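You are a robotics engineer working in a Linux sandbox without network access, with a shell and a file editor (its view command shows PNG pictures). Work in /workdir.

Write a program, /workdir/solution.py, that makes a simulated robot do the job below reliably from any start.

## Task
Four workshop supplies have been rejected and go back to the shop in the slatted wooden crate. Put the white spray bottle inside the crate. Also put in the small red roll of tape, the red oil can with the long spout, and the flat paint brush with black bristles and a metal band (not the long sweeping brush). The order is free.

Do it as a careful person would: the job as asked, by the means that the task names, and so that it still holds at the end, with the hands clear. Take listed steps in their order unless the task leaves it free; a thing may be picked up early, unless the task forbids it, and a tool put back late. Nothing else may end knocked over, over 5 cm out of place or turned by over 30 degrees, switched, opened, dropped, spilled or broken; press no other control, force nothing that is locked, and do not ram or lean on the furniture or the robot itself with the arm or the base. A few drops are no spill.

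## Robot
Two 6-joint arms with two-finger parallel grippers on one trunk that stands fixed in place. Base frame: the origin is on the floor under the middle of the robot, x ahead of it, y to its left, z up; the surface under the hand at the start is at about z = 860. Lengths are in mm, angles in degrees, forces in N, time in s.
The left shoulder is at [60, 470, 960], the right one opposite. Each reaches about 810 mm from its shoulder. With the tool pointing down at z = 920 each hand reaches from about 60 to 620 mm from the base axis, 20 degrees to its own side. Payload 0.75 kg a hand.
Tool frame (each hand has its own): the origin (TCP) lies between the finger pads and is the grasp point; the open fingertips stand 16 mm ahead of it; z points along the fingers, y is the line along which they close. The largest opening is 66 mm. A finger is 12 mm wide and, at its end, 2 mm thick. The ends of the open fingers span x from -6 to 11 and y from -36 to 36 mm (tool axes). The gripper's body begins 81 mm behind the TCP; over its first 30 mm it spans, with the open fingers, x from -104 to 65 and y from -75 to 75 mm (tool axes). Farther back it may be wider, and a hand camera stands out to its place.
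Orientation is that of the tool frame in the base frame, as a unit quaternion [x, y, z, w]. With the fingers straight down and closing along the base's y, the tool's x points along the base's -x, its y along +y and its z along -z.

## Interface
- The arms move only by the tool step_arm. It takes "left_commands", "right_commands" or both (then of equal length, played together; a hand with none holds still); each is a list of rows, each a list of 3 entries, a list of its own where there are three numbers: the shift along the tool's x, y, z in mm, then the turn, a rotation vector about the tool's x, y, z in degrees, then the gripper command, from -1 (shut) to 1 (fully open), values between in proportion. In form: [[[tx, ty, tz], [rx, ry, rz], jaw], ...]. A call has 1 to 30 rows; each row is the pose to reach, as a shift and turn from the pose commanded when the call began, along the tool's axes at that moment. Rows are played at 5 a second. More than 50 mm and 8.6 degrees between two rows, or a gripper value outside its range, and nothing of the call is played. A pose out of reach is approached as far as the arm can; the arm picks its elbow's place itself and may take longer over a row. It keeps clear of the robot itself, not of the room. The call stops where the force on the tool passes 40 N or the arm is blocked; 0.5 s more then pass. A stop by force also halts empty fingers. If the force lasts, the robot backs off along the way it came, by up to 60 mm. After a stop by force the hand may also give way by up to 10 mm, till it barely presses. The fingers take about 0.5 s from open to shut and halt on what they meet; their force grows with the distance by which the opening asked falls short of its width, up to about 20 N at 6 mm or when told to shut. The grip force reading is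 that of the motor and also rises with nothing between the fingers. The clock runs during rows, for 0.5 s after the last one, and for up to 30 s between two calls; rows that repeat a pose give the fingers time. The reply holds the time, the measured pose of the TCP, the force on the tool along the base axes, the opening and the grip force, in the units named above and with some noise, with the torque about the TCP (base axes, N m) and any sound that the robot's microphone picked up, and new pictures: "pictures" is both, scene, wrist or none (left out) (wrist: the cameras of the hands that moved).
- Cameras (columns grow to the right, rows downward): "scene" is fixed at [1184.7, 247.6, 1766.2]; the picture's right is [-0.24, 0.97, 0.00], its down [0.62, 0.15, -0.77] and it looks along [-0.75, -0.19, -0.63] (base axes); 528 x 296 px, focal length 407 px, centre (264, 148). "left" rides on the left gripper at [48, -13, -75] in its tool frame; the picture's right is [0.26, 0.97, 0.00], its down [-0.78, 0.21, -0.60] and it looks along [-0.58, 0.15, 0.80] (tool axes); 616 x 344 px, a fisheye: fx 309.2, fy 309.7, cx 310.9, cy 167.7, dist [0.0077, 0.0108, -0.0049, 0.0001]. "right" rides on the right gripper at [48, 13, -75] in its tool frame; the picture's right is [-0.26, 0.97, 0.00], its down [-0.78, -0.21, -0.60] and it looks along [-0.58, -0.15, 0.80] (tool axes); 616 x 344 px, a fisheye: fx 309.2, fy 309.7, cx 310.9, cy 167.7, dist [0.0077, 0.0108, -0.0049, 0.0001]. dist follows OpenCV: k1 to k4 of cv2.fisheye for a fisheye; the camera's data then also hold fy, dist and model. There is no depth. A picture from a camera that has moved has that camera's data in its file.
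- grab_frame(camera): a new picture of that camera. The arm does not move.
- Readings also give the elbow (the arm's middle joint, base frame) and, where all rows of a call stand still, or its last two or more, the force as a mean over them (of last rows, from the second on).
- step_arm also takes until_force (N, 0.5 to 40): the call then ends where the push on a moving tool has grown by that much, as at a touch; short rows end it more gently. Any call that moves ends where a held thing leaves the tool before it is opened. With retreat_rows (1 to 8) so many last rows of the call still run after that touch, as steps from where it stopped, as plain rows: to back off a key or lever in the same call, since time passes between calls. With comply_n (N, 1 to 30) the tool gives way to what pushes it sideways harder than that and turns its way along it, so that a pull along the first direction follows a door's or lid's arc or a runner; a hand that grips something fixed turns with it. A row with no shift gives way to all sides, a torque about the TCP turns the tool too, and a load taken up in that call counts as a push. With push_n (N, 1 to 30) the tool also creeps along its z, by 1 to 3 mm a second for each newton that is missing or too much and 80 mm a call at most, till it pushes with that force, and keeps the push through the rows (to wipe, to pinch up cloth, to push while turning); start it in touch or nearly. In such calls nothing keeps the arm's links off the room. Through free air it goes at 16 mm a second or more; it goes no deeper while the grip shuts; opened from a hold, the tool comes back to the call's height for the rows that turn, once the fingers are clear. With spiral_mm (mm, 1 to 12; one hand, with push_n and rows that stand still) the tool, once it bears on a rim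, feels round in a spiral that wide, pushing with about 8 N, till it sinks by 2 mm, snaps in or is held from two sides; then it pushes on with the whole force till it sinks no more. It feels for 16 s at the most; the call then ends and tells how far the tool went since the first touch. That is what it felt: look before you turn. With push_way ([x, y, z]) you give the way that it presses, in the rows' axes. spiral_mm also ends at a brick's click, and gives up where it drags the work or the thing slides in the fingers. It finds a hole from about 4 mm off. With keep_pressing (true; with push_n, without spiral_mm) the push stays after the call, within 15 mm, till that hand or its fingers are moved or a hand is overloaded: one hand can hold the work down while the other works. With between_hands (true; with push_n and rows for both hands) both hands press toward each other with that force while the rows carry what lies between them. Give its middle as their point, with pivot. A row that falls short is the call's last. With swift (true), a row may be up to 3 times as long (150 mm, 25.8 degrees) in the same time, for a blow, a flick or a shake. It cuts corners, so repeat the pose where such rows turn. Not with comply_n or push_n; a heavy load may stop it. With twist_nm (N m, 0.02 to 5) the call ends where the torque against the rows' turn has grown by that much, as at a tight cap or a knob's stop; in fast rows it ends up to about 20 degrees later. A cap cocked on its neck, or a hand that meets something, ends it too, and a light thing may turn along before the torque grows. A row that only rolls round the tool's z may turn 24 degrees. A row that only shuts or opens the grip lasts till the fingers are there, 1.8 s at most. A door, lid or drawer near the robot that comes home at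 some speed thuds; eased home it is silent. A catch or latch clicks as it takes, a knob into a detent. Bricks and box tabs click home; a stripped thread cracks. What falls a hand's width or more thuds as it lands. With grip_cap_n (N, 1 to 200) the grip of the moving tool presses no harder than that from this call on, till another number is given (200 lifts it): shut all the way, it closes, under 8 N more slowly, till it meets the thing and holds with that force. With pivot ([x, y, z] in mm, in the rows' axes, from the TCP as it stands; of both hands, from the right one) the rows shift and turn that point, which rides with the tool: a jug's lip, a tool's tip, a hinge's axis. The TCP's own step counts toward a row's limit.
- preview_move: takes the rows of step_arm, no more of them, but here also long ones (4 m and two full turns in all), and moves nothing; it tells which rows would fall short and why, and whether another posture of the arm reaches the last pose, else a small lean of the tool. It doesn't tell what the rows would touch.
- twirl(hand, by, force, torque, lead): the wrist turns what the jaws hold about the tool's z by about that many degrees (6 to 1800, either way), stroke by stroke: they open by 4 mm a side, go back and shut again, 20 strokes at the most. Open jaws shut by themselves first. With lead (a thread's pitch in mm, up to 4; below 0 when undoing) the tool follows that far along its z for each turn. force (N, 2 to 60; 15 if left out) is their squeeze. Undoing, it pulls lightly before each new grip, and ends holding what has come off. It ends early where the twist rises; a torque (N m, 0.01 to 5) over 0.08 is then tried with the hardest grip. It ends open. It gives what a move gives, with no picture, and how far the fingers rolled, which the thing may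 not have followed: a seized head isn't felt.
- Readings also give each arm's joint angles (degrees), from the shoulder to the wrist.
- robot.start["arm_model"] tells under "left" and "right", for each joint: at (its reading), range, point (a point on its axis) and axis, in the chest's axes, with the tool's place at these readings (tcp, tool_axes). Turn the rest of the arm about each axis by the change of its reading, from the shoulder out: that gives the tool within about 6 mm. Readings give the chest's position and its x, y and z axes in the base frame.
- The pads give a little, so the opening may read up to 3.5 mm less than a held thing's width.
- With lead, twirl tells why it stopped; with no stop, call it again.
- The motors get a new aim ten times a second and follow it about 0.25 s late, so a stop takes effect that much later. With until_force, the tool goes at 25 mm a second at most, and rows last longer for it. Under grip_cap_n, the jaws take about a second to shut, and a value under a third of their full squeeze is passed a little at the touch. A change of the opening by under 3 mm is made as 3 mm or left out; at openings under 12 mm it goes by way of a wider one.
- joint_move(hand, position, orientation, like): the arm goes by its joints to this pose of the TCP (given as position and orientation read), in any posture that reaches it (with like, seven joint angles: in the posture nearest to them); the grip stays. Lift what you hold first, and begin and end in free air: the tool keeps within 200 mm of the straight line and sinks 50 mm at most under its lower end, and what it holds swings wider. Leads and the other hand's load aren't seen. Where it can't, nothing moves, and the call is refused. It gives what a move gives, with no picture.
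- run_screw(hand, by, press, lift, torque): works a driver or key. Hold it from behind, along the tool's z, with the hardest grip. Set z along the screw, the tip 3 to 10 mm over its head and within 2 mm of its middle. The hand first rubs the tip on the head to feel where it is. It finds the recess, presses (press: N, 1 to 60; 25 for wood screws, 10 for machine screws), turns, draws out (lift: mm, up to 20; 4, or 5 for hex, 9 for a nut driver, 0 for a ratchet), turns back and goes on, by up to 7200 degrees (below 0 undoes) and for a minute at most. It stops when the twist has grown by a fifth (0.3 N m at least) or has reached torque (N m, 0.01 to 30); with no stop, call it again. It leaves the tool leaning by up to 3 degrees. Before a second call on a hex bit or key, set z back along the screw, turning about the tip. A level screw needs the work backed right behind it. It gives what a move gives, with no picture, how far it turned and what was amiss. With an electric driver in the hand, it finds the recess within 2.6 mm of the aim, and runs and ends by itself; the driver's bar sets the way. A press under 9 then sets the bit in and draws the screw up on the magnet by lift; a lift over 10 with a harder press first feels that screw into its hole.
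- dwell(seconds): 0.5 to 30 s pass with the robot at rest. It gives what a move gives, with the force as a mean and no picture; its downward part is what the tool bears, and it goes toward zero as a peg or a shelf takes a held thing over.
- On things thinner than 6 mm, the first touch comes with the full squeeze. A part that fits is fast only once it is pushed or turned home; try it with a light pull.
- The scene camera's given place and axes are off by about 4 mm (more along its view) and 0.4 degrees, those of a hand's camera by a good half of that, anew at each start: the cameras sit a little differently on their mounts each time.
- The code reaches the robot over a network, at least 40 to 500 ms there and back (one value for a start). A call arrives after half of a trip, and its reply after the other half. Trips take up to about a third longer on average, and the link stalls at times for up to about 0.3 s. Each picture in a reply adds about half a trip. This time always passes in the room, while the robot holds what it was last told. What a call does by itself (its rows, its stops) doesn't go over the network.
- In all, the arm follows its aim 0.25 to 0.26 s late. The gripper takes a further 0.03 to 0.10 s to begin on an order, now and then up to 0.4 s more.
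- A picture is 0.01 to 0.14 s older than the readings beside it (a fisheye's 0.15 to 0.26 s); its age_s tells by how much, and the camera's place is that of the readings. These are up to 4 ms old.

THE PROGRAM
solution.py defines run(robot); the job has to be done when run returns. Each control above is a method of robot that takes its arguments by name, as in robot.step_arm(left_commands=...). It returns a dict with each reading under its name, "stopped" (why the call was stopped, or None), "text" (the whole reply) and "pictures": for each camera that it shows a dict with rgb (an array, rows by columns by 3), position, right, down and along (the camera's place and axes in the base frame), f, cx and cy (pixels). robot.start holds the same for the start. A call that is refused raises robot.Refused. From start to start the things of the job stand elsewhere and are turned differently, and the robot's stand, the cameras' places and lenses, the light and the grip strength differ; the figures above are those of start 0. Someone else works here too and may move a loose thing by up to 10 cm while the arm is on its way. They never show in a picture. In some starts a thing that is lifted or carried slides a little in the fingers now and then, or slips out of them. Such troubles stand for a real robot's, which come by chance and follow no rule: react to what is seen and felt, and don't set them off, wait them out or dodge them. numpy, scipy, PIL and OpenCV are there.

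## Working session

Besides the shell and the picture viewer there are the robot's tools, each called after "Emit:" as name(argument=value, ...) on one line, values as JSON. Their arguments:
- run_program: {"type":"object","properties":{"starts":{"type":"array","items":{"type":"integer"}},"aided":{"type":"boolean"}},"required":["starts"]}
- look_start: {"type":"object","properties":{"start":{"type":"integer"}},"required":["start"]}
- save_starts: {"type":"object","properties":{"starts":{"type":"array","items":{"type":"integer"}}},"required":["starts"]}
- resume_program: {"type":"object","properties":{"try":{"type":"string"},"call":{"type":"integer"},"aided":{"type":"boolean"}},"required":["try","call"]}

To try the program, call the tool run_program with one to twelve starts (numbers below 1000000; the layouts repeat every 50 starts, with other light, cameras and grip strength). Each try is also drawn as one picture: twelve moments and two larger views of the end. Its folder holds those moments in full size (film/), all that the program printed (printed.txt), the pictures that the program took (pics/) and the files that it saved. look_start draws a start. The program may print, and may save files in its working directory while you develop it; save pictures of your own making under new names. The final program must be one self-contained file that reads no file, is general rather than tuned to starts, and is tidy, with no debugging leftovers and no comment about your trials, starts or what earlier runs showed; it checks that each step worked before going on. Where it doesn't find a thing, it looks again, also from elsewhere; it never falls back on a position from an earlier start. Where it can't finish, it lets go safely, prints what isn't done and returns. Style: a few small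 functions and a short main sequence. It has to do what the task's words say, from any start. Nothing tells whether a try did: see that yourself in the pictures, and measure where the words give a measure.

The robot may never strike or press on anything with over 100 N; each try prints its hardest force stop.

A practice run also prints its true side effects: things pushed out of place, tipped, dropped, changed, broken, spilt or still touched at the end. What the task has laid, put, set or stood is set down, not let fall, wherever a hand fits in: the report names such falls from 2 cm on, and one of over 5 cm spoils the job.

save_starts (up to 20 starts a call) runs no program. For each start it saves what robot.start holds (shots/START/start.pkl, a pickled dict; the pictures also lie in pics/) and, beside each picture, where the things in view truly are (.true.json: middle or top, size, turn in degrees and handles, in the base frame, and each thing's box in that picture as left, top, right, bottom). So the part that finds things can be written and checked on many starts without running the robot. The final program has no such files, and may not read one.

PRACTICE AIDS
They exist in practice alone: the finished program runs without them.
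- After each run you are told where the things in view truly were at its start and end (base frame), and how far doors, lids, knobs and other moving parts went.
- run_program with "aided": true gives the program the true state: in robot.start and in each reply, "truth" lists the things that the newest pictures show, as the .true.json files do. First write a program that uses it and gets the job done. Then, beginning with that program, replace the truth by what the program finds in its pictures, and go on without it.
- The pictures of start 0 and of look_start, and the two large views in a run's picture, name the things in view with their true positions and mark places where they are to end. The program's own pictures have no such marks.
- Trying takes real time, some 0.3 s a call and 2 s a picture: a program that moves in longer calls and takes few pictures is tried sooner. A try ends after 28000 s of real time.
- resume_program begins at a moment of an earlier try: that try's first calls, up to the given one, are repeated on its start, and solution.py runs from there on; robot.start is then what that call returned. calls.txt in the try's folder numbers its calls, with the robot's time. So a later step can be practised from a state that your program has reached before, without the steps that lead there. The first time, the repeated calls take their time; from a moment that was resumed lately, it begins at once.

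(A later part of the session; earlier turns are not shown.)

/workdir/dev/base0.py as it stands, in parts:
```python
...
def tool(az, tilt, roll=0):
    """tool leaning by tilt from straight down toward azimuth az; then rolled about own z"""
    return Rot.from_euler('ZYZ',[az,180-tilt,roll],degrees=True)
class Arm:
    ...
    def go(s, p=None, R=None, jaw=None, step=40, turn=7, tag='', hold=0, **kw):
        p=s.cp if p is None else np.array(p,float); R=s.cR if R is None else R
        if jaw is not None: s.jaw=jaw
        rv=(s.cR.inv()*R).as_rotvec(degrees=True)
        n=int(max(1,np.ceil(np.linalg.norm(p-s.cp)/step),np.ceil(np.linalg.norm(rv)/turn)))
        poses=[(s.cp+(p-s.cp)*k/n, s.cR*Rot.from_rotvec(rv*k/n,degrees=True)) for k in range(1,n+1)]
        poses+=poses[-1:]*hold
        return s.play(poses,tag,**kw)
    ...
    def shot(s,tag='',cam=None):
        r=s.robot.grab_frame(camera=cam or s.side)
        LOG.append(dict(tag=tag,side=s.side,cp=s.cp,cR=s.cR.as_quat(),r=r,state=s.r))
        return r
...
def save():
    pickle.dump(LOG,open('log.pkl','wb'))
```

View /workdir/view/a.png

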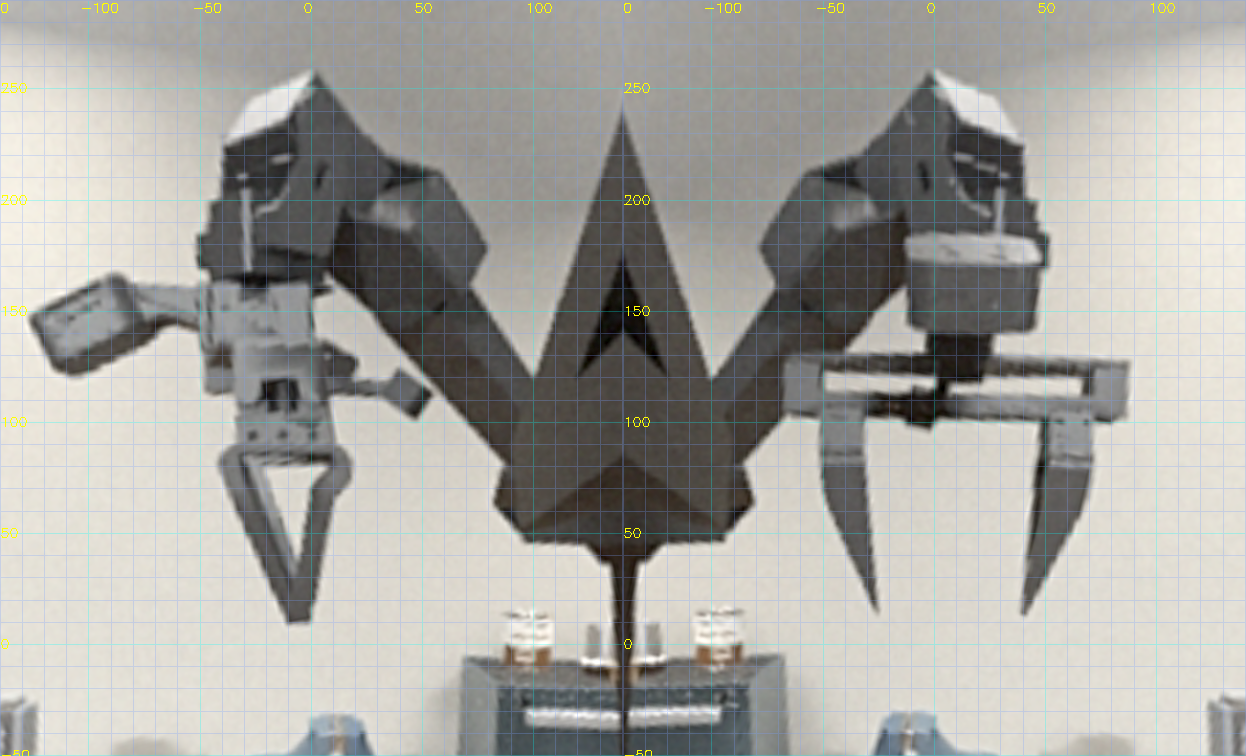

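View /workdir/view/b.png

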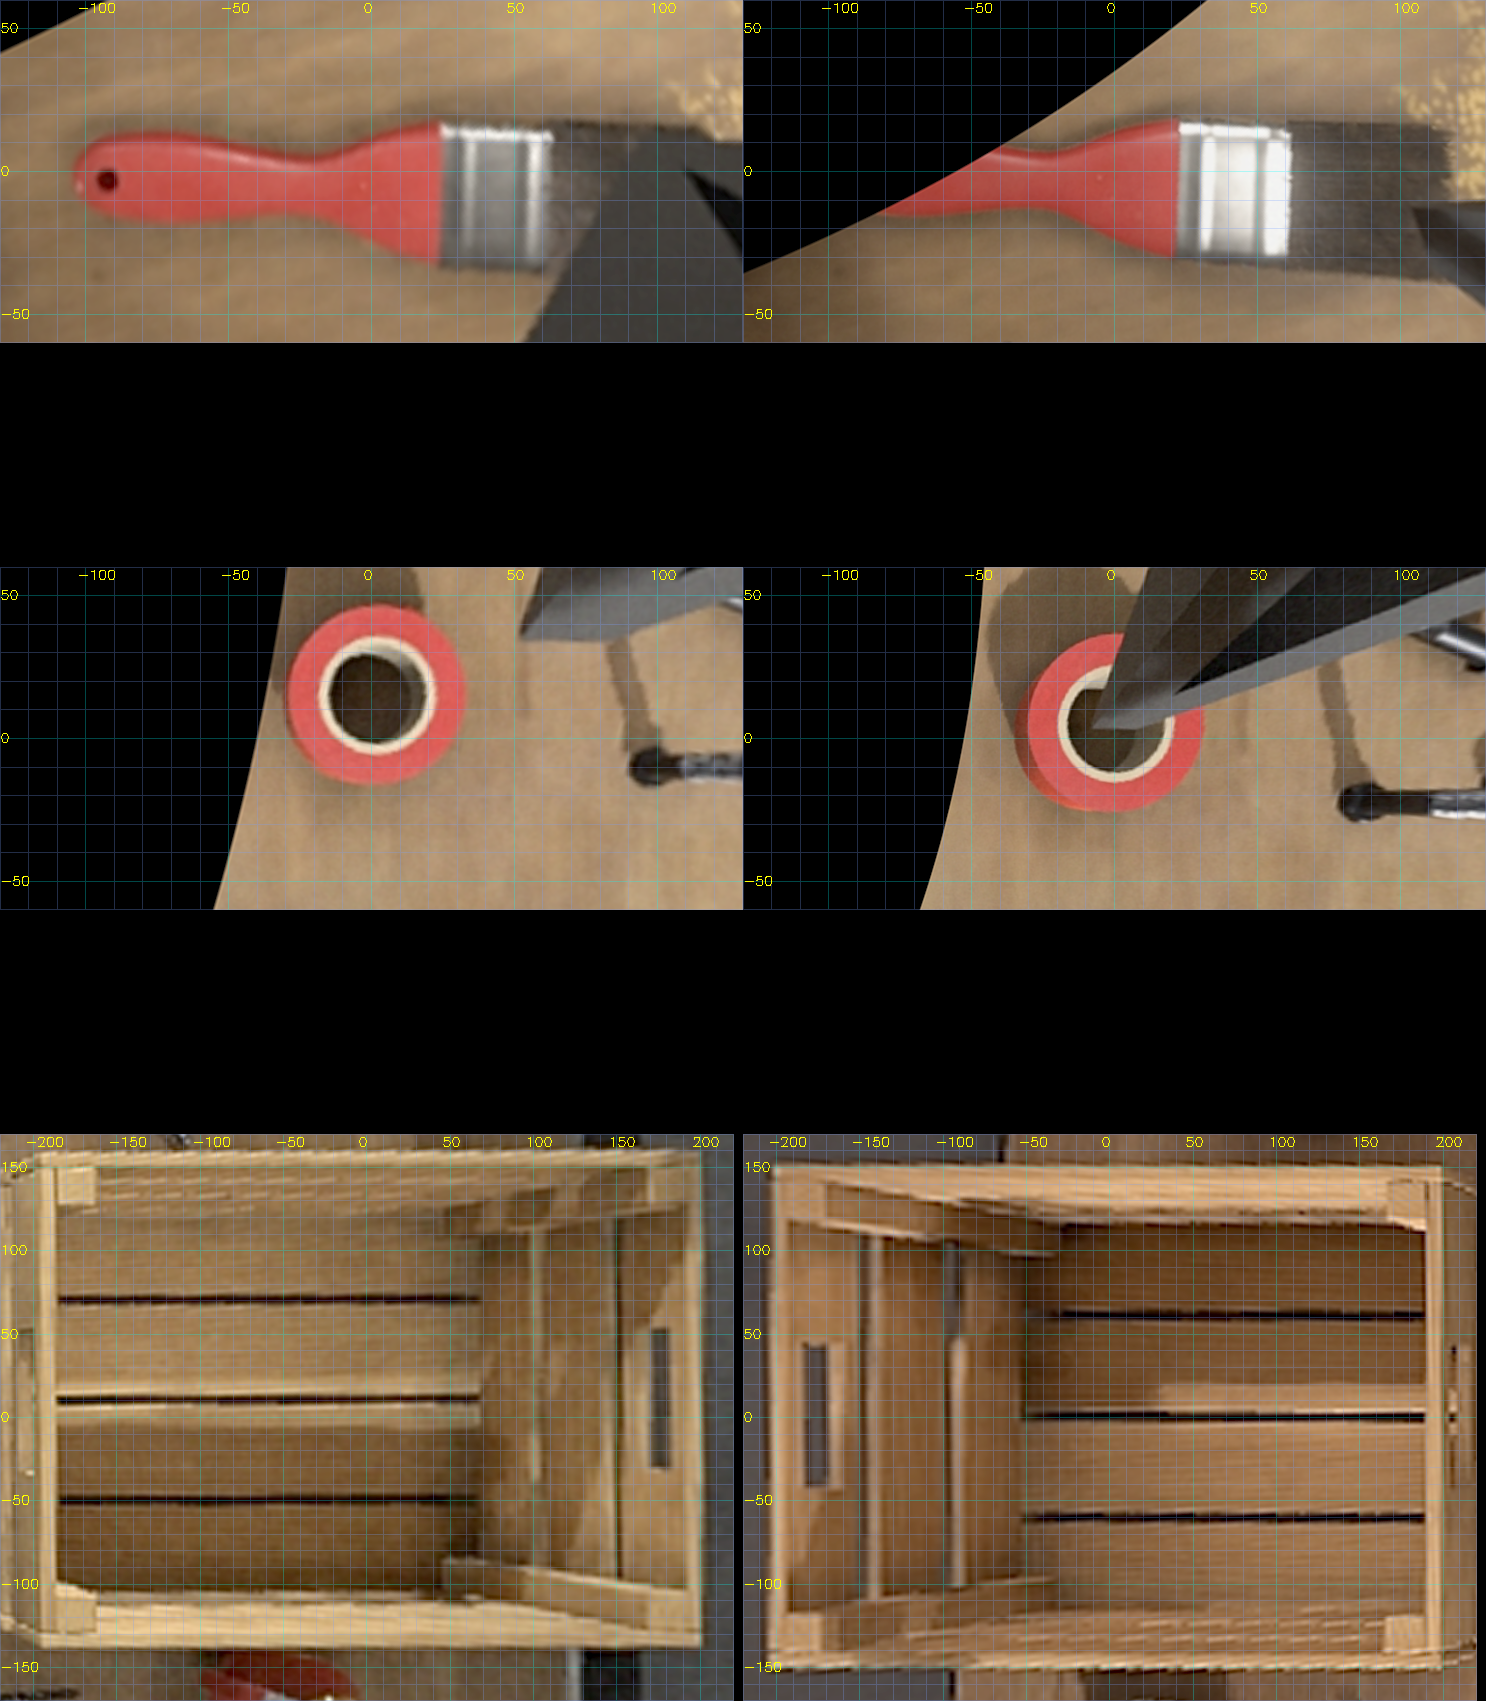

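```bash
cd /workdir; cat > dev/kin0.py <<'E'
import numpy as np
from scipy.spatial.transform import Rotation as Rot
UP,FORE,HAND=305.9,300.,200.
def frames(az,tilt,roll):
    a=np.stack(np.broadcast_arrays(az,180-np.asarray(tilt),roll),-1)
    return Rot.from_euler('ZYZ',a.reshape(-1,3),degrees=True).as_matrix().reshape(a.shape[:-1]+(3,3))
def posture(S,p,R):
    w=p-HAND*R[...,2]; v=w-S; D=np.linalg.norm(v,axis=-1); h=np.hypot(v[...,0],v[...,1])
    out=np.stack([v[...,0]/h,v[...,1]/h,0*h],-1)
    a=np.arctan2(v[...,2],h)+np.arccos(np.clip((UP**2+D**2-FORE**2)/(2*UP*D),-1,1))
    e=S+UP*(out*np.cos(a)[...,None]+np.array([0,0,1])*np.sin(a)[...,None])
    f=(w-e)/FORE
    bend=np.degrees(np.arccos(np.clip((f*R[...,2]).sum(-1),-1,1)))
    return e,w,D,bend
def hand_spheres(opening=66):
    B=[]
    for s in(-1,1):
        y=opening/2
        B+=[(0,s*(y+1),12,4),(0,s*(y+3),-3,7),(0,s*(y+6),-20,11),(-11,s*(y+8),-38,10),(11,s*(y+8),-38,10),(-19,s*(y+9),-56,11),(19,s*(y+9),-56,11),(0,s*(y+9),-68,17)]
        B+=[(x,s*yy,-92,15) for x in(-8,8) for yy in(12,37,62)]
    B+=[(54,0,-84,16),(30,0,-92,15),(-84,0,-116,30),(-50,0,-124,18),(0,0,-122,33),(0,0,-160,30),(0,0,-200,32)]
    return np.array(B,float)
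def box_sd(P,c,h):
    q=np.abs(P-c)-h
    return np.linalg.norm(np.maximum(q,0),axis=-1)+np.minimum(q.max(-1),0)
def crate_sd(P,cr):
    c,s=np.cos(np.radians(cr[2])),np.sin(np.radians(cr[2]))
    x,y=P[...,0]-cr[0],P[...,1]-cr[1]
    Q=np.stack([abs(c*x+s*y),abs(c*y-s*x),P[...,2]-965],-1)
    return np.minimum.reduce([box_sd(Q,np.array(a),np.array(b)) for a,b in(((195.5,0,0),(4.5,150,105)),((0,145.5,0),(200,4.5,105)),((179,129,0),(12,12,105)))])
def clear(S,p,R,cr,opening=40):
    e,w,D,bend=posture(S,p,R)
    H=hand_spheres(opening)
    P=p[:,None]+np.einsum('nij,kj->nki',R,H[:,:3])
    ch=(crate_sd(P,cr)-H[:,3]).min(1)
    t=np.linspace(0,1,21); r=np.where((t>.4)&(t<.7),30,24)
    F=e[:,None]+(w-e)[:,None]*t[:,None]
    cf=(crate_sd(F,cr)-r).min(1)
    return ch,cf,D,bend
if __name__=='__main__':
    np.set_printoptions(precision=1,suppress=True,linewidth=200)
    rng=np.random.default_rng(0)
    S=np.array([60,470,960.])
    for cr in [(520,-90,0),(470,-90,0),(549,-36,0),(520,-40,0),(470,-40,0),(520,-10,0)]:
      for z in (895,910,925,940,990):
        mu=np.array([cr[0]-110,cr[1]+60,-45,15,0.]); sd=np.array([40,40,40,15,120.])
        for it in range(14):
            X=mu+sd*rng.normal(size=(1500,5))
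            p=np.c_[X[:,:2],np.full(len(X),z)]; R=frames(X[:,2],X[:,3],X[:,4])
            ch,cf,D,bend=clear(S,p,R,cr)
            ins=np.minimum(191-abs(p[:,0]-cr[0]),141-abs(p[:,1]-cr[1]))
            sc=np.minimum.reduce([ch,cf,(601-D)*5,ins])
            k=np.argsort(-sc)[:40]; mu=X[k].mean(0); sd=X[k].std(0)*1.3
        k=k[0]; print(cr,z,'clear %.1f hand %.1f fore %.1f D %.0f'%(sc[k],ch[k],cf[k],D[k]),'in from corner',np.array([X[k,0]-cr[0]+200,cr[1]+150-X[k,1]]),X[k,2:])
E
python3 dev/kin0.py
```

```text
(520, -90, 0) 895 clear 1.0 hand 1.0 fore 1.0 D 582 in from corner [91.3 81.2] [-51.   10.7   3.1]
(520, -90, 0) 910 clear 9.4 hand 9.4 fore 9.4 D 586 in from corner [102.8  95.5] [-54.7  15.6   0.2]
(520, -90, 0) 925 clear 16.8 hand 16.8 fore 16.8 D 591 in from corner [112.3 108.7] [-60.4  19.9  -4.3]
(520, -90, 0) 940 clear 23.5 hand 23.5 fore 23.5 D 594 in from corner [123.5 119.8] [-58.9  24.5  -1.2]
(520, -90, 0) 990 clear 37.9 hand 37.9 fore 38.9 D 591 in from corner [153.  153.7] [ -55.    42.4 1133.8]
(470, -90, 0) 895 clear 6.5 hand 6.6 fore 6.5 D 574 in from corner [93.6 84.9] [-45.1   6.5  10.5]
(470, -90, 0) 910 clear 16.1 hand 16.1 fore 16.1 D 579 in from corner [105.1  96.7] [-52.1  10.7   1.5]
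(470, -90, 0) 925 clear 24.0 hand 24.1 fore 24.0 D 582 in from corner [114.8 112.5] [-64.2  16.   -8.7]
(470, -90, 0) 940 clear 30.5 hand 30.5 fore 30.6 D 582 in from corner [129.3 126.6] [-59.   22.5 719.2]
(470, -90, 0) 990 clear 49.4 hand 49.4 fore 49.6 D 588 in from corner [156.3 158.3] [-63.   37.   -1.5]
(549, -36, 0) 895 clear 6.3 hand 6.4 fore 6.3 D 575 in from corner [93.1 84. ] [-61.1   7.   -6.6]
(549, -36, 0) 910 clear 15.1 hand 15.3 fore 15.1 D 575 in from corner [105.8 100.6] [-56.6  13.7  -3.2]
(549, -36, 0) 925 clear 22.4 hand 22.4 fore 22.4 D 577 in from corner [117.6 113.8] [-59.3  19.3  -3.9]
(549, -36, 0) 940 clear 28.9 hand 28.9 fore 28.9 D 579 in from corner [126.7 126.1] [-63.   24.5  -5.8]
(549, -36, 0) 990 clear 45.6 hand 45.7 fore 45.6 D 587 in from corner [156.1 153.5] [-59.5  37.9   2.9]
(520, -40, 0) 895 clear 9.9 hand 10.3 fore 9.9 D 563 in from corner [97.4 88.3] [-54.3   7.5  -0.8]
(520, -40, 0) 910 clear 18.7 hand 18.8 fore 18.7 D 566 in from corner [109.2 102.7] [-55.4  13.   -1.6]
(520, -40, 0) 925 clear 26.2 hand 26.2 fore 26.2 D 569 in from corner [120.3 116.3] [-59.5  18.2  -4.1]
(520, -40, 0) 940 clear 32.7 hand 32.9 fore 32.7 D 572 in from corner [129.5 129.1] [-63.4  23.4  -6.6]
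(520, -40, 0) 990 clear 50.4 hand 50.4 fore 50.4 D 581 in from corner [157.5 157.8] [-62.3  36.4  -0.8]
(470, -40, 0) 895 clear 16.1 hand 16.1 fore 16.1 D 545 in from corner [102.6  92. ] [-42.1   6.3  10.8]
(470, -40, 0) 910 clear 25.0 hand 25.4 fore 25.0 D 550 in from corner [112.6 107.7] [-61.7  11.1  -7.8]
(470, -40, 0) 925 clear 32.6 hand 32.7 fore 32.6 D 553 in from corner [124.3 122.1] [-62.   16.6  -7.2]
(470, -40, 0) 940 clear 39.6 hand 39.7 fore 39.6 D 556 in from corner [134.7 134.1] [-63.6  21.5  -7.3]
(470, -40, 0) 990 clear 58.7 hand 58.7 fore 58.7 D 574 in from corner [160.4 163.2] [-64.9  31.6  -5.8]
(520, -10, 0) 895 clear 14.1 hand 16.9 fore 14.1 D 547 in from corner [104.   96.8] [ -62.8    9.  4670.7]
(520, -10, 0) 910 clear 23.4 hand 23.4 fore 23.4 D 550 in from corner [114.2 107.4] [-56.8  13.2  -2. ]
(520, -10, 0) 925 clear 30.6 hand 30.6 fore 30.7 D 552 in from corner [125.6 121.1] [-58.   18.7  -2.9]
(520, -10, 0) 940 clear 35.4 hand 35.4 fore 36.3 D 553 in from corner [131.9 135.3] [-63.9  24.5 711.7]
(520, -10, 0) 990 clear 55.8 hand 55.8 fore 55.9 D 580 in from corner [161.7 157.3] [-58.4  30.6   1. ]
```

```bash
cd /workdir; cat > dev/e2.py <<'E'
def run(robot):
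    T={t['name']:t for t in robot.start['truth']}
    cx,cy=T['wooden crate']['centre'][:2]
    for side,sg in (('left',1),('right',-1)):
        A=Arm(robot,side)
        A.go(jaw=-1,hold=1)
        def at(p,az,tilt,roll=0):
            A.go([p[0],sg*p[1],p[2]],tool(sg*az,tilt,sg*roll),hold=2,tag='cal'); A.shot('cal')
        at([300,470,1158],0,0)
        at([300,470,1200],-30,0)
        at([400,470,1200],-60,0)
        at([450,520,1170],-90,0)
        at([450,560,1100],-90,20)
        at([400,560,1050],-45,0)
        at([400,560,1050],0,0)
        at([400,560,980],0,0)
        at([330,520,1180],0,0)
        at([300,400,1220],-20,10)
        at([300,300,1220],-30,10)
        at([300,150,1210],-30,20)
        at([350,100,1180],-45,20)
        at([400,70,1130],-45,20)
        at([400,70,1130],-45,20,-45)
        at([400,70,1130],-45,20,45)
        at([400,70,1130],-45,20,0)
        at([330,130,1220],-45,25)
        at([300,300,1220],-30,10)
        at([300,470,1200],0,0)
    A.shot('scene','scene')
    save()
E
cat dev/base0.py dev/e2.py > solution.py
```

```text
(no output)
```

Emit:
run_program(starts=[0,1,12], aided=true)

```text
start 0: the program ran to its end; ended at 98 s after 83 calls; force stops 0; side effects: none; picture: runs/004_start0/film.png
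truly, at the start (base frame, mm): spray bottle middle [472.0, -266.0, 995.0], turned 86.0 degrees; wooden crate middle [520.0, -40.0, 965.0], turned -180.0 degrees; insulating tape middle [427.0, -409.0, 869.0], turned 158.0 degrees; oil can middle [397.0, 215.0, 953.0], turned 153.0 degrees; paint brush middle [395.0, 420.0, 868.0], turned 71.0 degrees; spray bottle trigger middle [469.0, -303.0, 1085.0], turned to -0.0 degrees (shut 0.0, open 20.0); hex bolt middle [532.0, -438.0, 888.0], turned -163.0 degrees; hex bolt middle [552.0, -373.0, 866.0], turned -109.0 degrees; hex bolt middle [553.0, -321.0, 866.0], turned 83.0 degrees; hex nut middle [588.0, -432.0, 864.0], turned 180.0 degrees; pine test block middle [585.0, 600.0, 879.0], turned -177.0 degrees; 9/16 inch spanner middle [615.0, 395.0, 864.0], turned -172.0 degrees; hex nut middle [601.0, -344.0, 864.0], turned -134.0 degrees; hex nut middle [618.0, -369.0, 864.0], turned -157.0 degrees
truly, at the end (base frame, mm): spray bottle middle [472.0, -266.0, 995.0], turned 86.0 degrees; wooden crate middle [520.0, -40.0, 965.0], turned -180.0 degrees; insulating tape middle [427.0, -409.0, 869.0], turned 158.0 degrees; oil can middle [397.0, 215.0, 953.0], turned 153.0 degrees; paint brush middle [395.0, 420.0, 868.0], turned 71.0 degrees; spray bottle trigger middle [469.0, -303.0, 1085.0], turned to -0.0 degrees (shut 0.0, open 20.0); hex bolt middle [532.0, -438.0, 888.0], turned -163.0 degrees; hex bolt middle [552.0, -373.0, 866.0], turned -109.0 degrees; hex bolt middle [553.0, -321.0, 866.0], turned 83.0 degrees; hex nut middle [588.0, -432.0, 864.0], turned 180.0 degrees; pine test block middle [585.0, 600.0, 879.0], turned -177.0 degrees
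truly, parts that move: spray bottle trigger turns from 0 (shut) to 20 (open) degrees: -0 at the start, -0 to -0 on the way, -0 at the end
2.2  0.7  0. ] [-0.   0.3 -0.1] f [-17.5   3.8 -13.5] w 0.0 q [-7.2, 12.1, 0.0, 52.4, 0.0, 115.8, -97.2] 
cal right t 60.2 cmd [ 450. -560. 1100.] err [-0.9 -0.2  4.7] [-0.2 -0.2 -0.1] f [ 2.5 -0.7  6.2] w 0.0 q [-22.1, 12.6, 0.0, 67.3, 19.2, 106.6, -107.7] 
cal right t 63.1 cmd [ 400. -560. 1050.] err [ 2.3 -1.  -6.4] [ 0.6  1.2 -0.1] f [14.9 -4.4  5.6] w 0.0 q [-15.1, 0.0, 0.0, 93.2, 0.3, 88.1, -60.0] 
cal right t 65.9 cmd [ 400. -560. 1050.] err [ 2.1 -0.9 -6.3] [0.6 1.1 0.1] f [ 9.6 -3.   1.4] w 0.0 q [-15.0, -0.1, 0.0, 93.3, 0.2, 88.1, -15.2] 
cal right t 67.7 cmd [ 400. -560.  980.] err [0.6 0.5 4.2] [ 0.2 -0.3  0.1] f [ 1.1 -2.1  6.7] w 0.0 q [-14.9, 0.3, 0.0, 104.3, 0.2, 75.2, -15.0] 
cal right t 70.2 cmd [ 330. -520. 1180.] err [ 4.4 -0.7 -6.8] [0.3 1.1 0.1] f [-0.3 -1.1 -8.7] w 0.0 q [-10.6, -10.6, 0.0, 79.7, 0.2, 112.2, -10.7] 
cal right t 72.5 cmd [ 300. -400. 1220.] err [ 2.7  0.  -5.7] [-0.5  1.5 -0.1] f [ 1.  -0.6 -4.7] w 0.0 q [15.5, -18.2, 0.0, 78.6, 0.8, 111.3, -4.1] 
cal right t 74.5 cmd [ 300. -300. 1220.] err [-2.1 -1.1 -1.4] [-0.5  0.  -0.2] f [ -7.3  -7.8 -11.3] w 0.0 q [36.4, -11.5, 0.0, 71.5, -1.6, 110.4, 5.9] 
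cal right t 76.6 cmd [ 300. -150. 1210.] err [-0.8 -0.2 -2.9] [-1.   0.2 -0. ] f [ -6.7 -12.9 -12.7] w 0.0 q [57.9, 2.9, 0.0, 59.5, -9.7, 100.5, 24.5] 
cal right t 78.6 cmd [ 350. -100. 1180.] err [-1.7  0.7 -3.1] [-0.8 -0.1  0. ] f [-10.4 -14.3 -15. ] w 0.0 q [53.6, 14.6, 0.0, 49.8, -3.5, 96.4, 7.5] 
cal right t 80.4 cmd [ 400.  -70. 1130.] err [-0.8  0.4 -3.1] [-1.1 -0.  -0.2] f [-15.  -16.2 -12. ] w 0.0 q [50.7, 24.6, 0.0, 44.3, -2.6, 92.0, 5.1] 
cal right t 83.2 cmd [ 400.  -70. 1130.] err [-0.3  1.7 -3.1] [-0.7 -0.   0.1] f [2.9 4.8 6.8] w 0.0 q [50.6, 24.8, 0.0, 44.2, -2.3, 91.7, 49.8] 
cal right t 87.2 cmd [ 400.  -70. 1130.] err [-0.3  1.  -3.4] [-0.7  0.2 -0.2] f [-13.9 -17.4 -14.5] w 0.0 q [50.6, 24.8, 0.0, 44.1, -2.3, 91.9, -39.8] 
cal right t 90.0 cmd [ 400.  -70. 1130.] err [ 0.   1.3 -4.1] [-0.8  0.1  0.1] f [ -9.6 -13.1  -8.3] w 0.0 q [50.6, 24.9, 0.0, 44.2, -2.2, 91.8, 4.9] 
cal right t 92.1 cmd [ 330. -130. 1220.] err [  4.7   6.4 -12.7] [-1.3  0.7  0.2] f [11.5 14.3 13.2] w 0.0 q [53.2, 7.6, 0.0, 54.4, -3.6, 94.8, 6.8] 
cal right t 94.5 cmd [ 300. -300. 1220.] err [ 1.2  3.6 -3.6] [-1.   0.7  0.1] f [-0.9  0.8 -4.7] w 0.0 q [36.7, -10.1, 0.0, 70.5, -1.6, 110.9, 5.8] 
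cal right t 96.8 cmd [ 300. -470. 1200.] err [ 2.9  2.1 -0.2] [0.2 0.1 0.2] f [7.5 1.9 7.7] w 0.0 q [0.2, -15.9, 0.0, 79.2, 0.3, 116.8, 0.1]

start 1: the program ran to its end; ended at 90 s after 83 calls; force stops 0; side effects: none; picture: runs/004_start1/film.png
truly, at the start (base frame, mm): spray bottle middle [338.0, -323.0, 995.0], turned 143.0 degrees; wooden crate middle [470.0, -90.0, 965.0], turned -180.0 degrees; insulating tape middle [430.0, -562.0, 869.0], turned -96.0 degrees; oil can middle [358.0, 167.0, 953.0], turned -175.0 degrees; paint brush middle [319.0, 371.0, 868.0], turned -26.0 degrees; spray bottle trigger middle [367.0, -345.0, 1085.0], turned to -0.0 degrees (shut 0.0, open 20.0); hex bolt middle [482.0, -488.0, 888.0], turned -163.0 degrees; hex bolt middle [502.0, -423.0, 866.0], turned -109.0 degrees; hex bolt middle [503.0, -371.0, 866.0], turned 83.0 degrees; pine test block middle [535.0, 550.0, 879.0], turned -177.0 degrees; hex nut middle [538.0, -482.0, 864.0], turned 180.0 degrees; hex nut middle [551.0, -394.0, 864.0], turned -134.0 degrees; hex nut middle [568.0, -419.0, 864.0], turned -157.0 degrees; 9/16 inch spanner middle [565.0, 345.0, 864.0], turned -172.0 degrees; safety goggles middle [320.0, 790.0, 897.0], turned -80.0 degrees; flat washer middle [586.0, -472.0, 861.0], turned -169.0 degrees
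truly, at the end (base frame, mm): spray bottle middle [338.0, -323.0, 995.0], turned 143.0 degrees; wooden crate middle [470.0, -90.0, 965.0], turned -180.0 degrees; insulating tape middle [430.0, -562.0, 869.0], turned -96.0 degrees; oil can middle [358.0, 167.0, 953.0], turned -175.0 degrees; paint brush middle [319.0, 371.0, 868.0], turned -26.0 degrees; spray bottle trigger middle [367.0, -345.0, 1085.0], turned to -0.0 degrees (shut 0.0, open 20.0); hex bolt middle [482.0, -488.0, 888.0], turned -163.0 degrees; hex bolt middle [502.0, -423.0, 866.0], turned -109.0 degrees; hex bolt middle [503.0, -371.0, 866.0], turned 83.0 degrees; pine test block middle [535.0, 550.0, 879.0], turned -177.0 degrees; hex bolt middle [502.0, -304.0, 866.0], turned -143.0 degrees; safety goggles middle [320.0, 790.0, 897.0], turned -80.0 degrees; 9/16 inch spanner middle [565.0, 345.0, 864.0], turned -172.0 degrees; flat washer middle [586.0, -472.0, 861.0], turned -169.0 degrees
truly, parts that move: spray bottle trigger turns from 0 (shut) to 20 (open) degrees: -0 at the start, -0 to -0 on the way, -0 at the end; hanger wheel turns from 0 (shut) to 360 (open) degrees: 0 at the start, 0 to 0 on the way, 0 at the end
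 [-1.9  1.8  0. ] [ 0.1  0.1 -0.2] f [-18.5   4.  -13.5] w 0.0 q [-7.1, 12.0, 0.0, 52.5, 0.0, 115.5, -97.0] 
cal right t 55.9 cmd [ 450. -560. 1100.] err [-0.5  0.6  4.6] [-0.1 -0.5 -0. ] f [ 3.5 -0.8  6.7] w 0.0 q [-22.1, 12.6, 0.0, 67.3, 19.3, 106.5, -107.7] 
cal right t 58.7 cmd [ 400. -560. 1050.] err [ 2.4 -1.6 -7.5] [0.4 1.  0. ] f [14.9 -5.3  5.6] w 0.0 q [-15.1, -0.2, 0.0, 93.5, 0.1, 87.7, -60.2] 
cal right t 61.3 cmd [ 400. -560. 1050.] err [ 2.4 -0.5 -6.8] [0.3 1.  0.3] f [ 5.1 -1.4 -3. ] w 0.0 q [-14.9, -0.2, 0.0, 93.6, 0.1, 87.7, -15.2] 
cal right t 62.9 cmd [ 400. -560.  980.] err [0.2 0.2 3.6] [-0.  -0.5  0.3] f [ 2.5 -0.2  6.8] w 0.0 q [-14.9, 0.1, 0.0, 104.7, 0.1, 74.7, -15.2] 
cal right t 65.3 cmd [ 330. -520. 1180.] err [ 3.6 -1.2 -7.1] [0.3 1.3 0.2] f [ 0.4  0.  -9.3] w 0.0 q [-10.6, -10.8, 0.0, 79.9, 0.1, 112.1, -10.9] 
cal right t 67.3 cmd [ 300. -400. 1220.] err [ 2.5  0.8 -5.8] [-0.7  1.3  0.2] f [ 1.1 -1.5 -8.2] w 0.0 q [15.9, -18.4, 0.0, 78.8, 0.5, 111.1, -4.1] 
cal right t 69.1 cmd [ 300. -300. 1220.] err [-3.  -0.9  0.1] [-0.6 -0.1 -0. ] f [ -7.6  -8.1 -12.5] w 0.0 q [36.7, -11.6, 0.0, 71.4, -1.9, 110.5, 5.8] 
cal right t 71.1 cmd [ 300. -150. 1210.] err [-1.5 -2.5 -2.6] [-1.1 -0.1  0.1] f [ -6.9 -12.6 -14.2] w 0.0 q [58.0, 2.4, 0.0, 60.1, -9.9, 100.4, 24.4] 
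cal right t 72.9 cmd [ 350. -100. 1180.] err [-2.1 -0.1 -2.5] [-0.9  0.1 -0.3] f [-12.5 -15.8 -14.7] w 0.0 q [53.6, 14.7, 0.0, 49.5, -3.5, 96.9, 7.8] 
cal right t 74.5 cmd [ 400.  -70. 1130.] err [-0.7  1.7 -3.6] [-1.1 -0.   0.1] f [-15.6 -18.2 -14.1] w 0.0 q [50.8, 25.0, 0.0, 43.9, -2.5, 92.0, 4.9] 
cal right t 77.1 cmd [ 400.  -70. 1130.] err [-0.3  2.5 -5.7] [-1.1  0.2  0.2] f [-1.   0.8  0.8] w 0.0 q [50.7, 25.0, 0.0, 44.3, -2.4, 91.6, 49.8] 
cal right t 80.9 cmd [ 400.  -70. 1130.] err [-0.5  1.5 -3.9] [-1.   0.1  0.1] f [-7.4 -8.8 -5.6] w 0.0 q [50.7, 25.0, 0.0, 43.9, -2.5, 92.1, -40.0] 
cal right t 83.5 cmd [ 400.  -70. 1130.] err [ 0.   2.6 -5.5] [-1.  -0.   0.6] f [-2.6 -2.5 -1.6] w 0.0 q [50.7, 25.0, 0.0, 44.2, -2.3, 91.6, 4.4] 
cal right t 85.6 cmd [ 330. -130. 1220.] err [  4.    7.  -10.9] [-1.6  0.4  0.2] f [11.1 13.3 11. ] w 0.0 q [53.5, 7.9, 0.0, 53.6, -4.1, 95.4, 6.9] 
cal right t 87.8 cmd [ 300. -300. 1220.] err [ 2.7  4.2 -5.1] [-0.8  0.   0.1] f [8.4 7.8 8.3] w 0.0 q [36.9, -10.4, 0.0, 71.3, -1.9, 109.8, 5.9] 
cal right t 90.0 cmd [ 300. -470. 1200.] err [ 2.1 -0.1  0.4] [ 0.1 -0.2 -0. ] f [6.3 0.8 5.6] w 0.0 q [-0.1, -16.1, 0.0, 79.3, 0.1, 116.7, -0.2]

start 12: the program ran to its end; ended at 113 s after 83 calls; force stops 0; side effects: none; picture: runs/004_start12/film.png
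truly, at the start (base frame, mm): spray bottle middle [438.0, -326.0, 995.0], turned -114.0 degrees; wooden crate middle [513.0, 34.0, 965.0], turned -4.0 degrees; insulating tape middle [325.0, -362.0, 869.0], turned 110.0 degrees; oil can middle [438.0, 257.0, 953.0], turned -4.0 degrees; paint brush middle [331.0, 445.0, 868.0], turned 103.0 degrees; spray bottle trigger middle [453.0, -292.0, 1085.0], turned to -0.0 degrees (shut 0.0, open 20.0); hex bolt middle [532.0, -388.0, 888.0], turned -163.0 degrees; hex nut middle [588.0, -382.0, 864.0], turned 180.0 degrees; 9/16 inch spanner middle [615.0, 445.0, 864.0], turned -172.0 degrees; pine test block middle [585.0, 650.0, 879.0], turned -177.0 degrees
truly, at the end (base frame, mm): spray bottle middle [438.0, -326.0, 995.0], turned -114.0 degrees; wooden crate middle [513.0, 34.0, 965.0], turned -4.0 degrees; insulating tape middle [325.0, -362.0, 869.0], turned 110.0 degrees; oil can middle [438.0, 257.0, 953.0], turned -4.0 degrees; paint brush middle [331.0, 445.0, 868.0], turned 103.0 degrees; spray bottle trigger middle [453.0, -292.0, 1085.0], turned to -0.0 degrees (shut 0.0, open 20.0); hex bolt middle [532.0, -388.0, 888.0], turned -163.0 degrees; hex bolt middle [552.0, -323.0, 866.0], turned -109.0 degrees
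truly, parts that move: spray bottle trigger turns from 0 (shut) to 20 (open) degrees: -0 at the start, -0 to -0 on the way, -0 at the end; hanger wheel turns from 0 (shut) to 360 (open) degrees: 0 at the start, 0 to 0 on the way, 0 at the end
0.6] [-0.   0.3  0. ] f [-16.7   2.8 -11.4] w 0.0 q [-6.9, 12.1, 0.0, 52.4, -0.1, 115.9, -97.1] 
cal right t 69.8 cmd [ 450. -560. 1100.] err [-1.1  0.1  2. ] [ 0.  -0.3 -0.1] f [ 3.  -0.6  6.2] w 0.0 q [-22.2, 12.5, 0.0, 68.0, 19.3, 106.1, -107.8] 
cal right t 73.1 cmd [ 400. -560. 1050.] err [ 1.9 -1.  -8.5] [1.  1.3 0.1] f [15.8 -4.5  5.2] w 0.0 q [-15.2, 0.1, 0.0, 93.5, 0.6, 88.0, -60.4] 
cal right t 76.5 cmd [ 400. -560. 1050.] err [ 2.  -0.3 -8.2] [0.7 1.3 0.2] f [ 7.3 -1.7 -1.3] w 0.0 q [-15.0, 0.0, 0.0, 93.6, 0.3, 87.9, -15.2] 
cal right t 78.6 cmd [ 400. -560.  980.] err [ 0.5 -0.2  4.3] [ 0.3 -0.5  0. ] f [ 0.5 -0.7  7.3] w 0.0 q [-15.0, 0.2, 0.0, 104.4, 0.4, 75.0, -15.2] 
cal right t 81.6 cmd [ 330. -520. 1180.] err [ 6.  -1.  -6.8] [ 0.6  1.1 -0.2] f [ 2.  -2.3 -8.3] w 0.0 q [-10.7, -10.3, 0.0, 79.4, 0.4, 112.2, -10.5] 
cal right t 84.1 cmd [ 300. -400. 1220.] err [ 5.3  2.1 -4.3] [-0.5  1.5 -0.1] f [ 3.7 -0.7 -1.2] w 0.0 q [15.9, -17.5, 0.0, 77.7, 0.6, 111.5, -3.7] 
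cal right t 86.5 cmd [ 300. -300. 1220.] err [ 0.5 -2.6 -0.4] [-0.3 -0.1  0.1] f [ -8.6  -7.  -12. ] w 0.0 q [35.7, -11.3, 0.0, 71.2, -1.4, 110.3, 5.0] 
cal right t 89.0 cmd [ 300. -150. 1210.] err [-1.7 -1.  -2.7] [-0.9 -0.3 -0.1] f [ -6.1 -12.9 -11.2] w 0.0 q [58.2, 2.4, 0.0, 60.2, -10.0, 100.0, 24.8] 
cal right t 91.3 cmd [ 350. -100. 1180.] err [-1.7  0.6 -3.5] [-0.8  0.1 -0.2] f [-12.2 -15.  -12.9] w 0.0 q [53.6, 14.6, 0.0, 49.7, -3.4, 96.5, 7.8] 
cal right t 93.5 cmd [ 400.  -70. 1130.] err [-2.4 -0.5 -2. ] [-1.  -0.1 -0.3] f [-14.8 -15.4 -10.9] w 0.0 q [50.8, 24.2, 0.0, 44.8, -2.7, 91.9, 5.4] 
cal right t 96.6 cmd [ 400.  -70. 1130.] err [-0.1  1.8 -3. ] [-0.8 -0.   0.1] f [6.  6.7 8.9] w 0.0 q [50.7, 24.8, 0.0, 44.1, -2.4, 91.7, 49.9] 
cal right t 100.9 cmd [ 400.  -70. 1130.] err [ 0.6  1.2 -4.3] [-0.7  0.1 -0.4] f [-13.6 -15.1 -13.6] w 0.0 q [50.6, 24.8, 0.0, 44.3, -2.4, 91.6, -39.7] 
cal right t 104.1 cmd [ 400.  -70. 1130.] err [ 1.1  1.8 -5.9] [-1.   0.   0.2] f [ 7.5  9.5 10. ] w 0.0 q [50.6, 25.1, 0.0, 44.2, -2.4, 91.6, 4.8] 
cal right t 106.6 cmd [ 330. -130. 1220.] err [  5.4   6.9 -11.3] [-1.6  0.5  0.1] f [11.9 15.1 11.9] w 0.0 q [53.4, 8.0, 0.0, 53.5, -4.1, 95.3, 6.8] 
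cal right t 109.3 cmd [ 300. -300. 1220.] err [ 4.6  5.1 -3.8] [-0.6  0.5  0.1] f [ 9.7  8.  10.1] w 0.0 q [36.5, -9.8, 0.0, 70.3, -1.4, 110.3, 5.7] 
cal right t 112.1 cmd [ 300. -470. 1200.] err [ 4.3 -0.2 -1.3] [0.1 0.2 0.1] f [10.3  1.3  9.5] w 0.0 q [-0.1, -15.6, 0.0, 79.2, 0.1, 116.7, -0.2]
```

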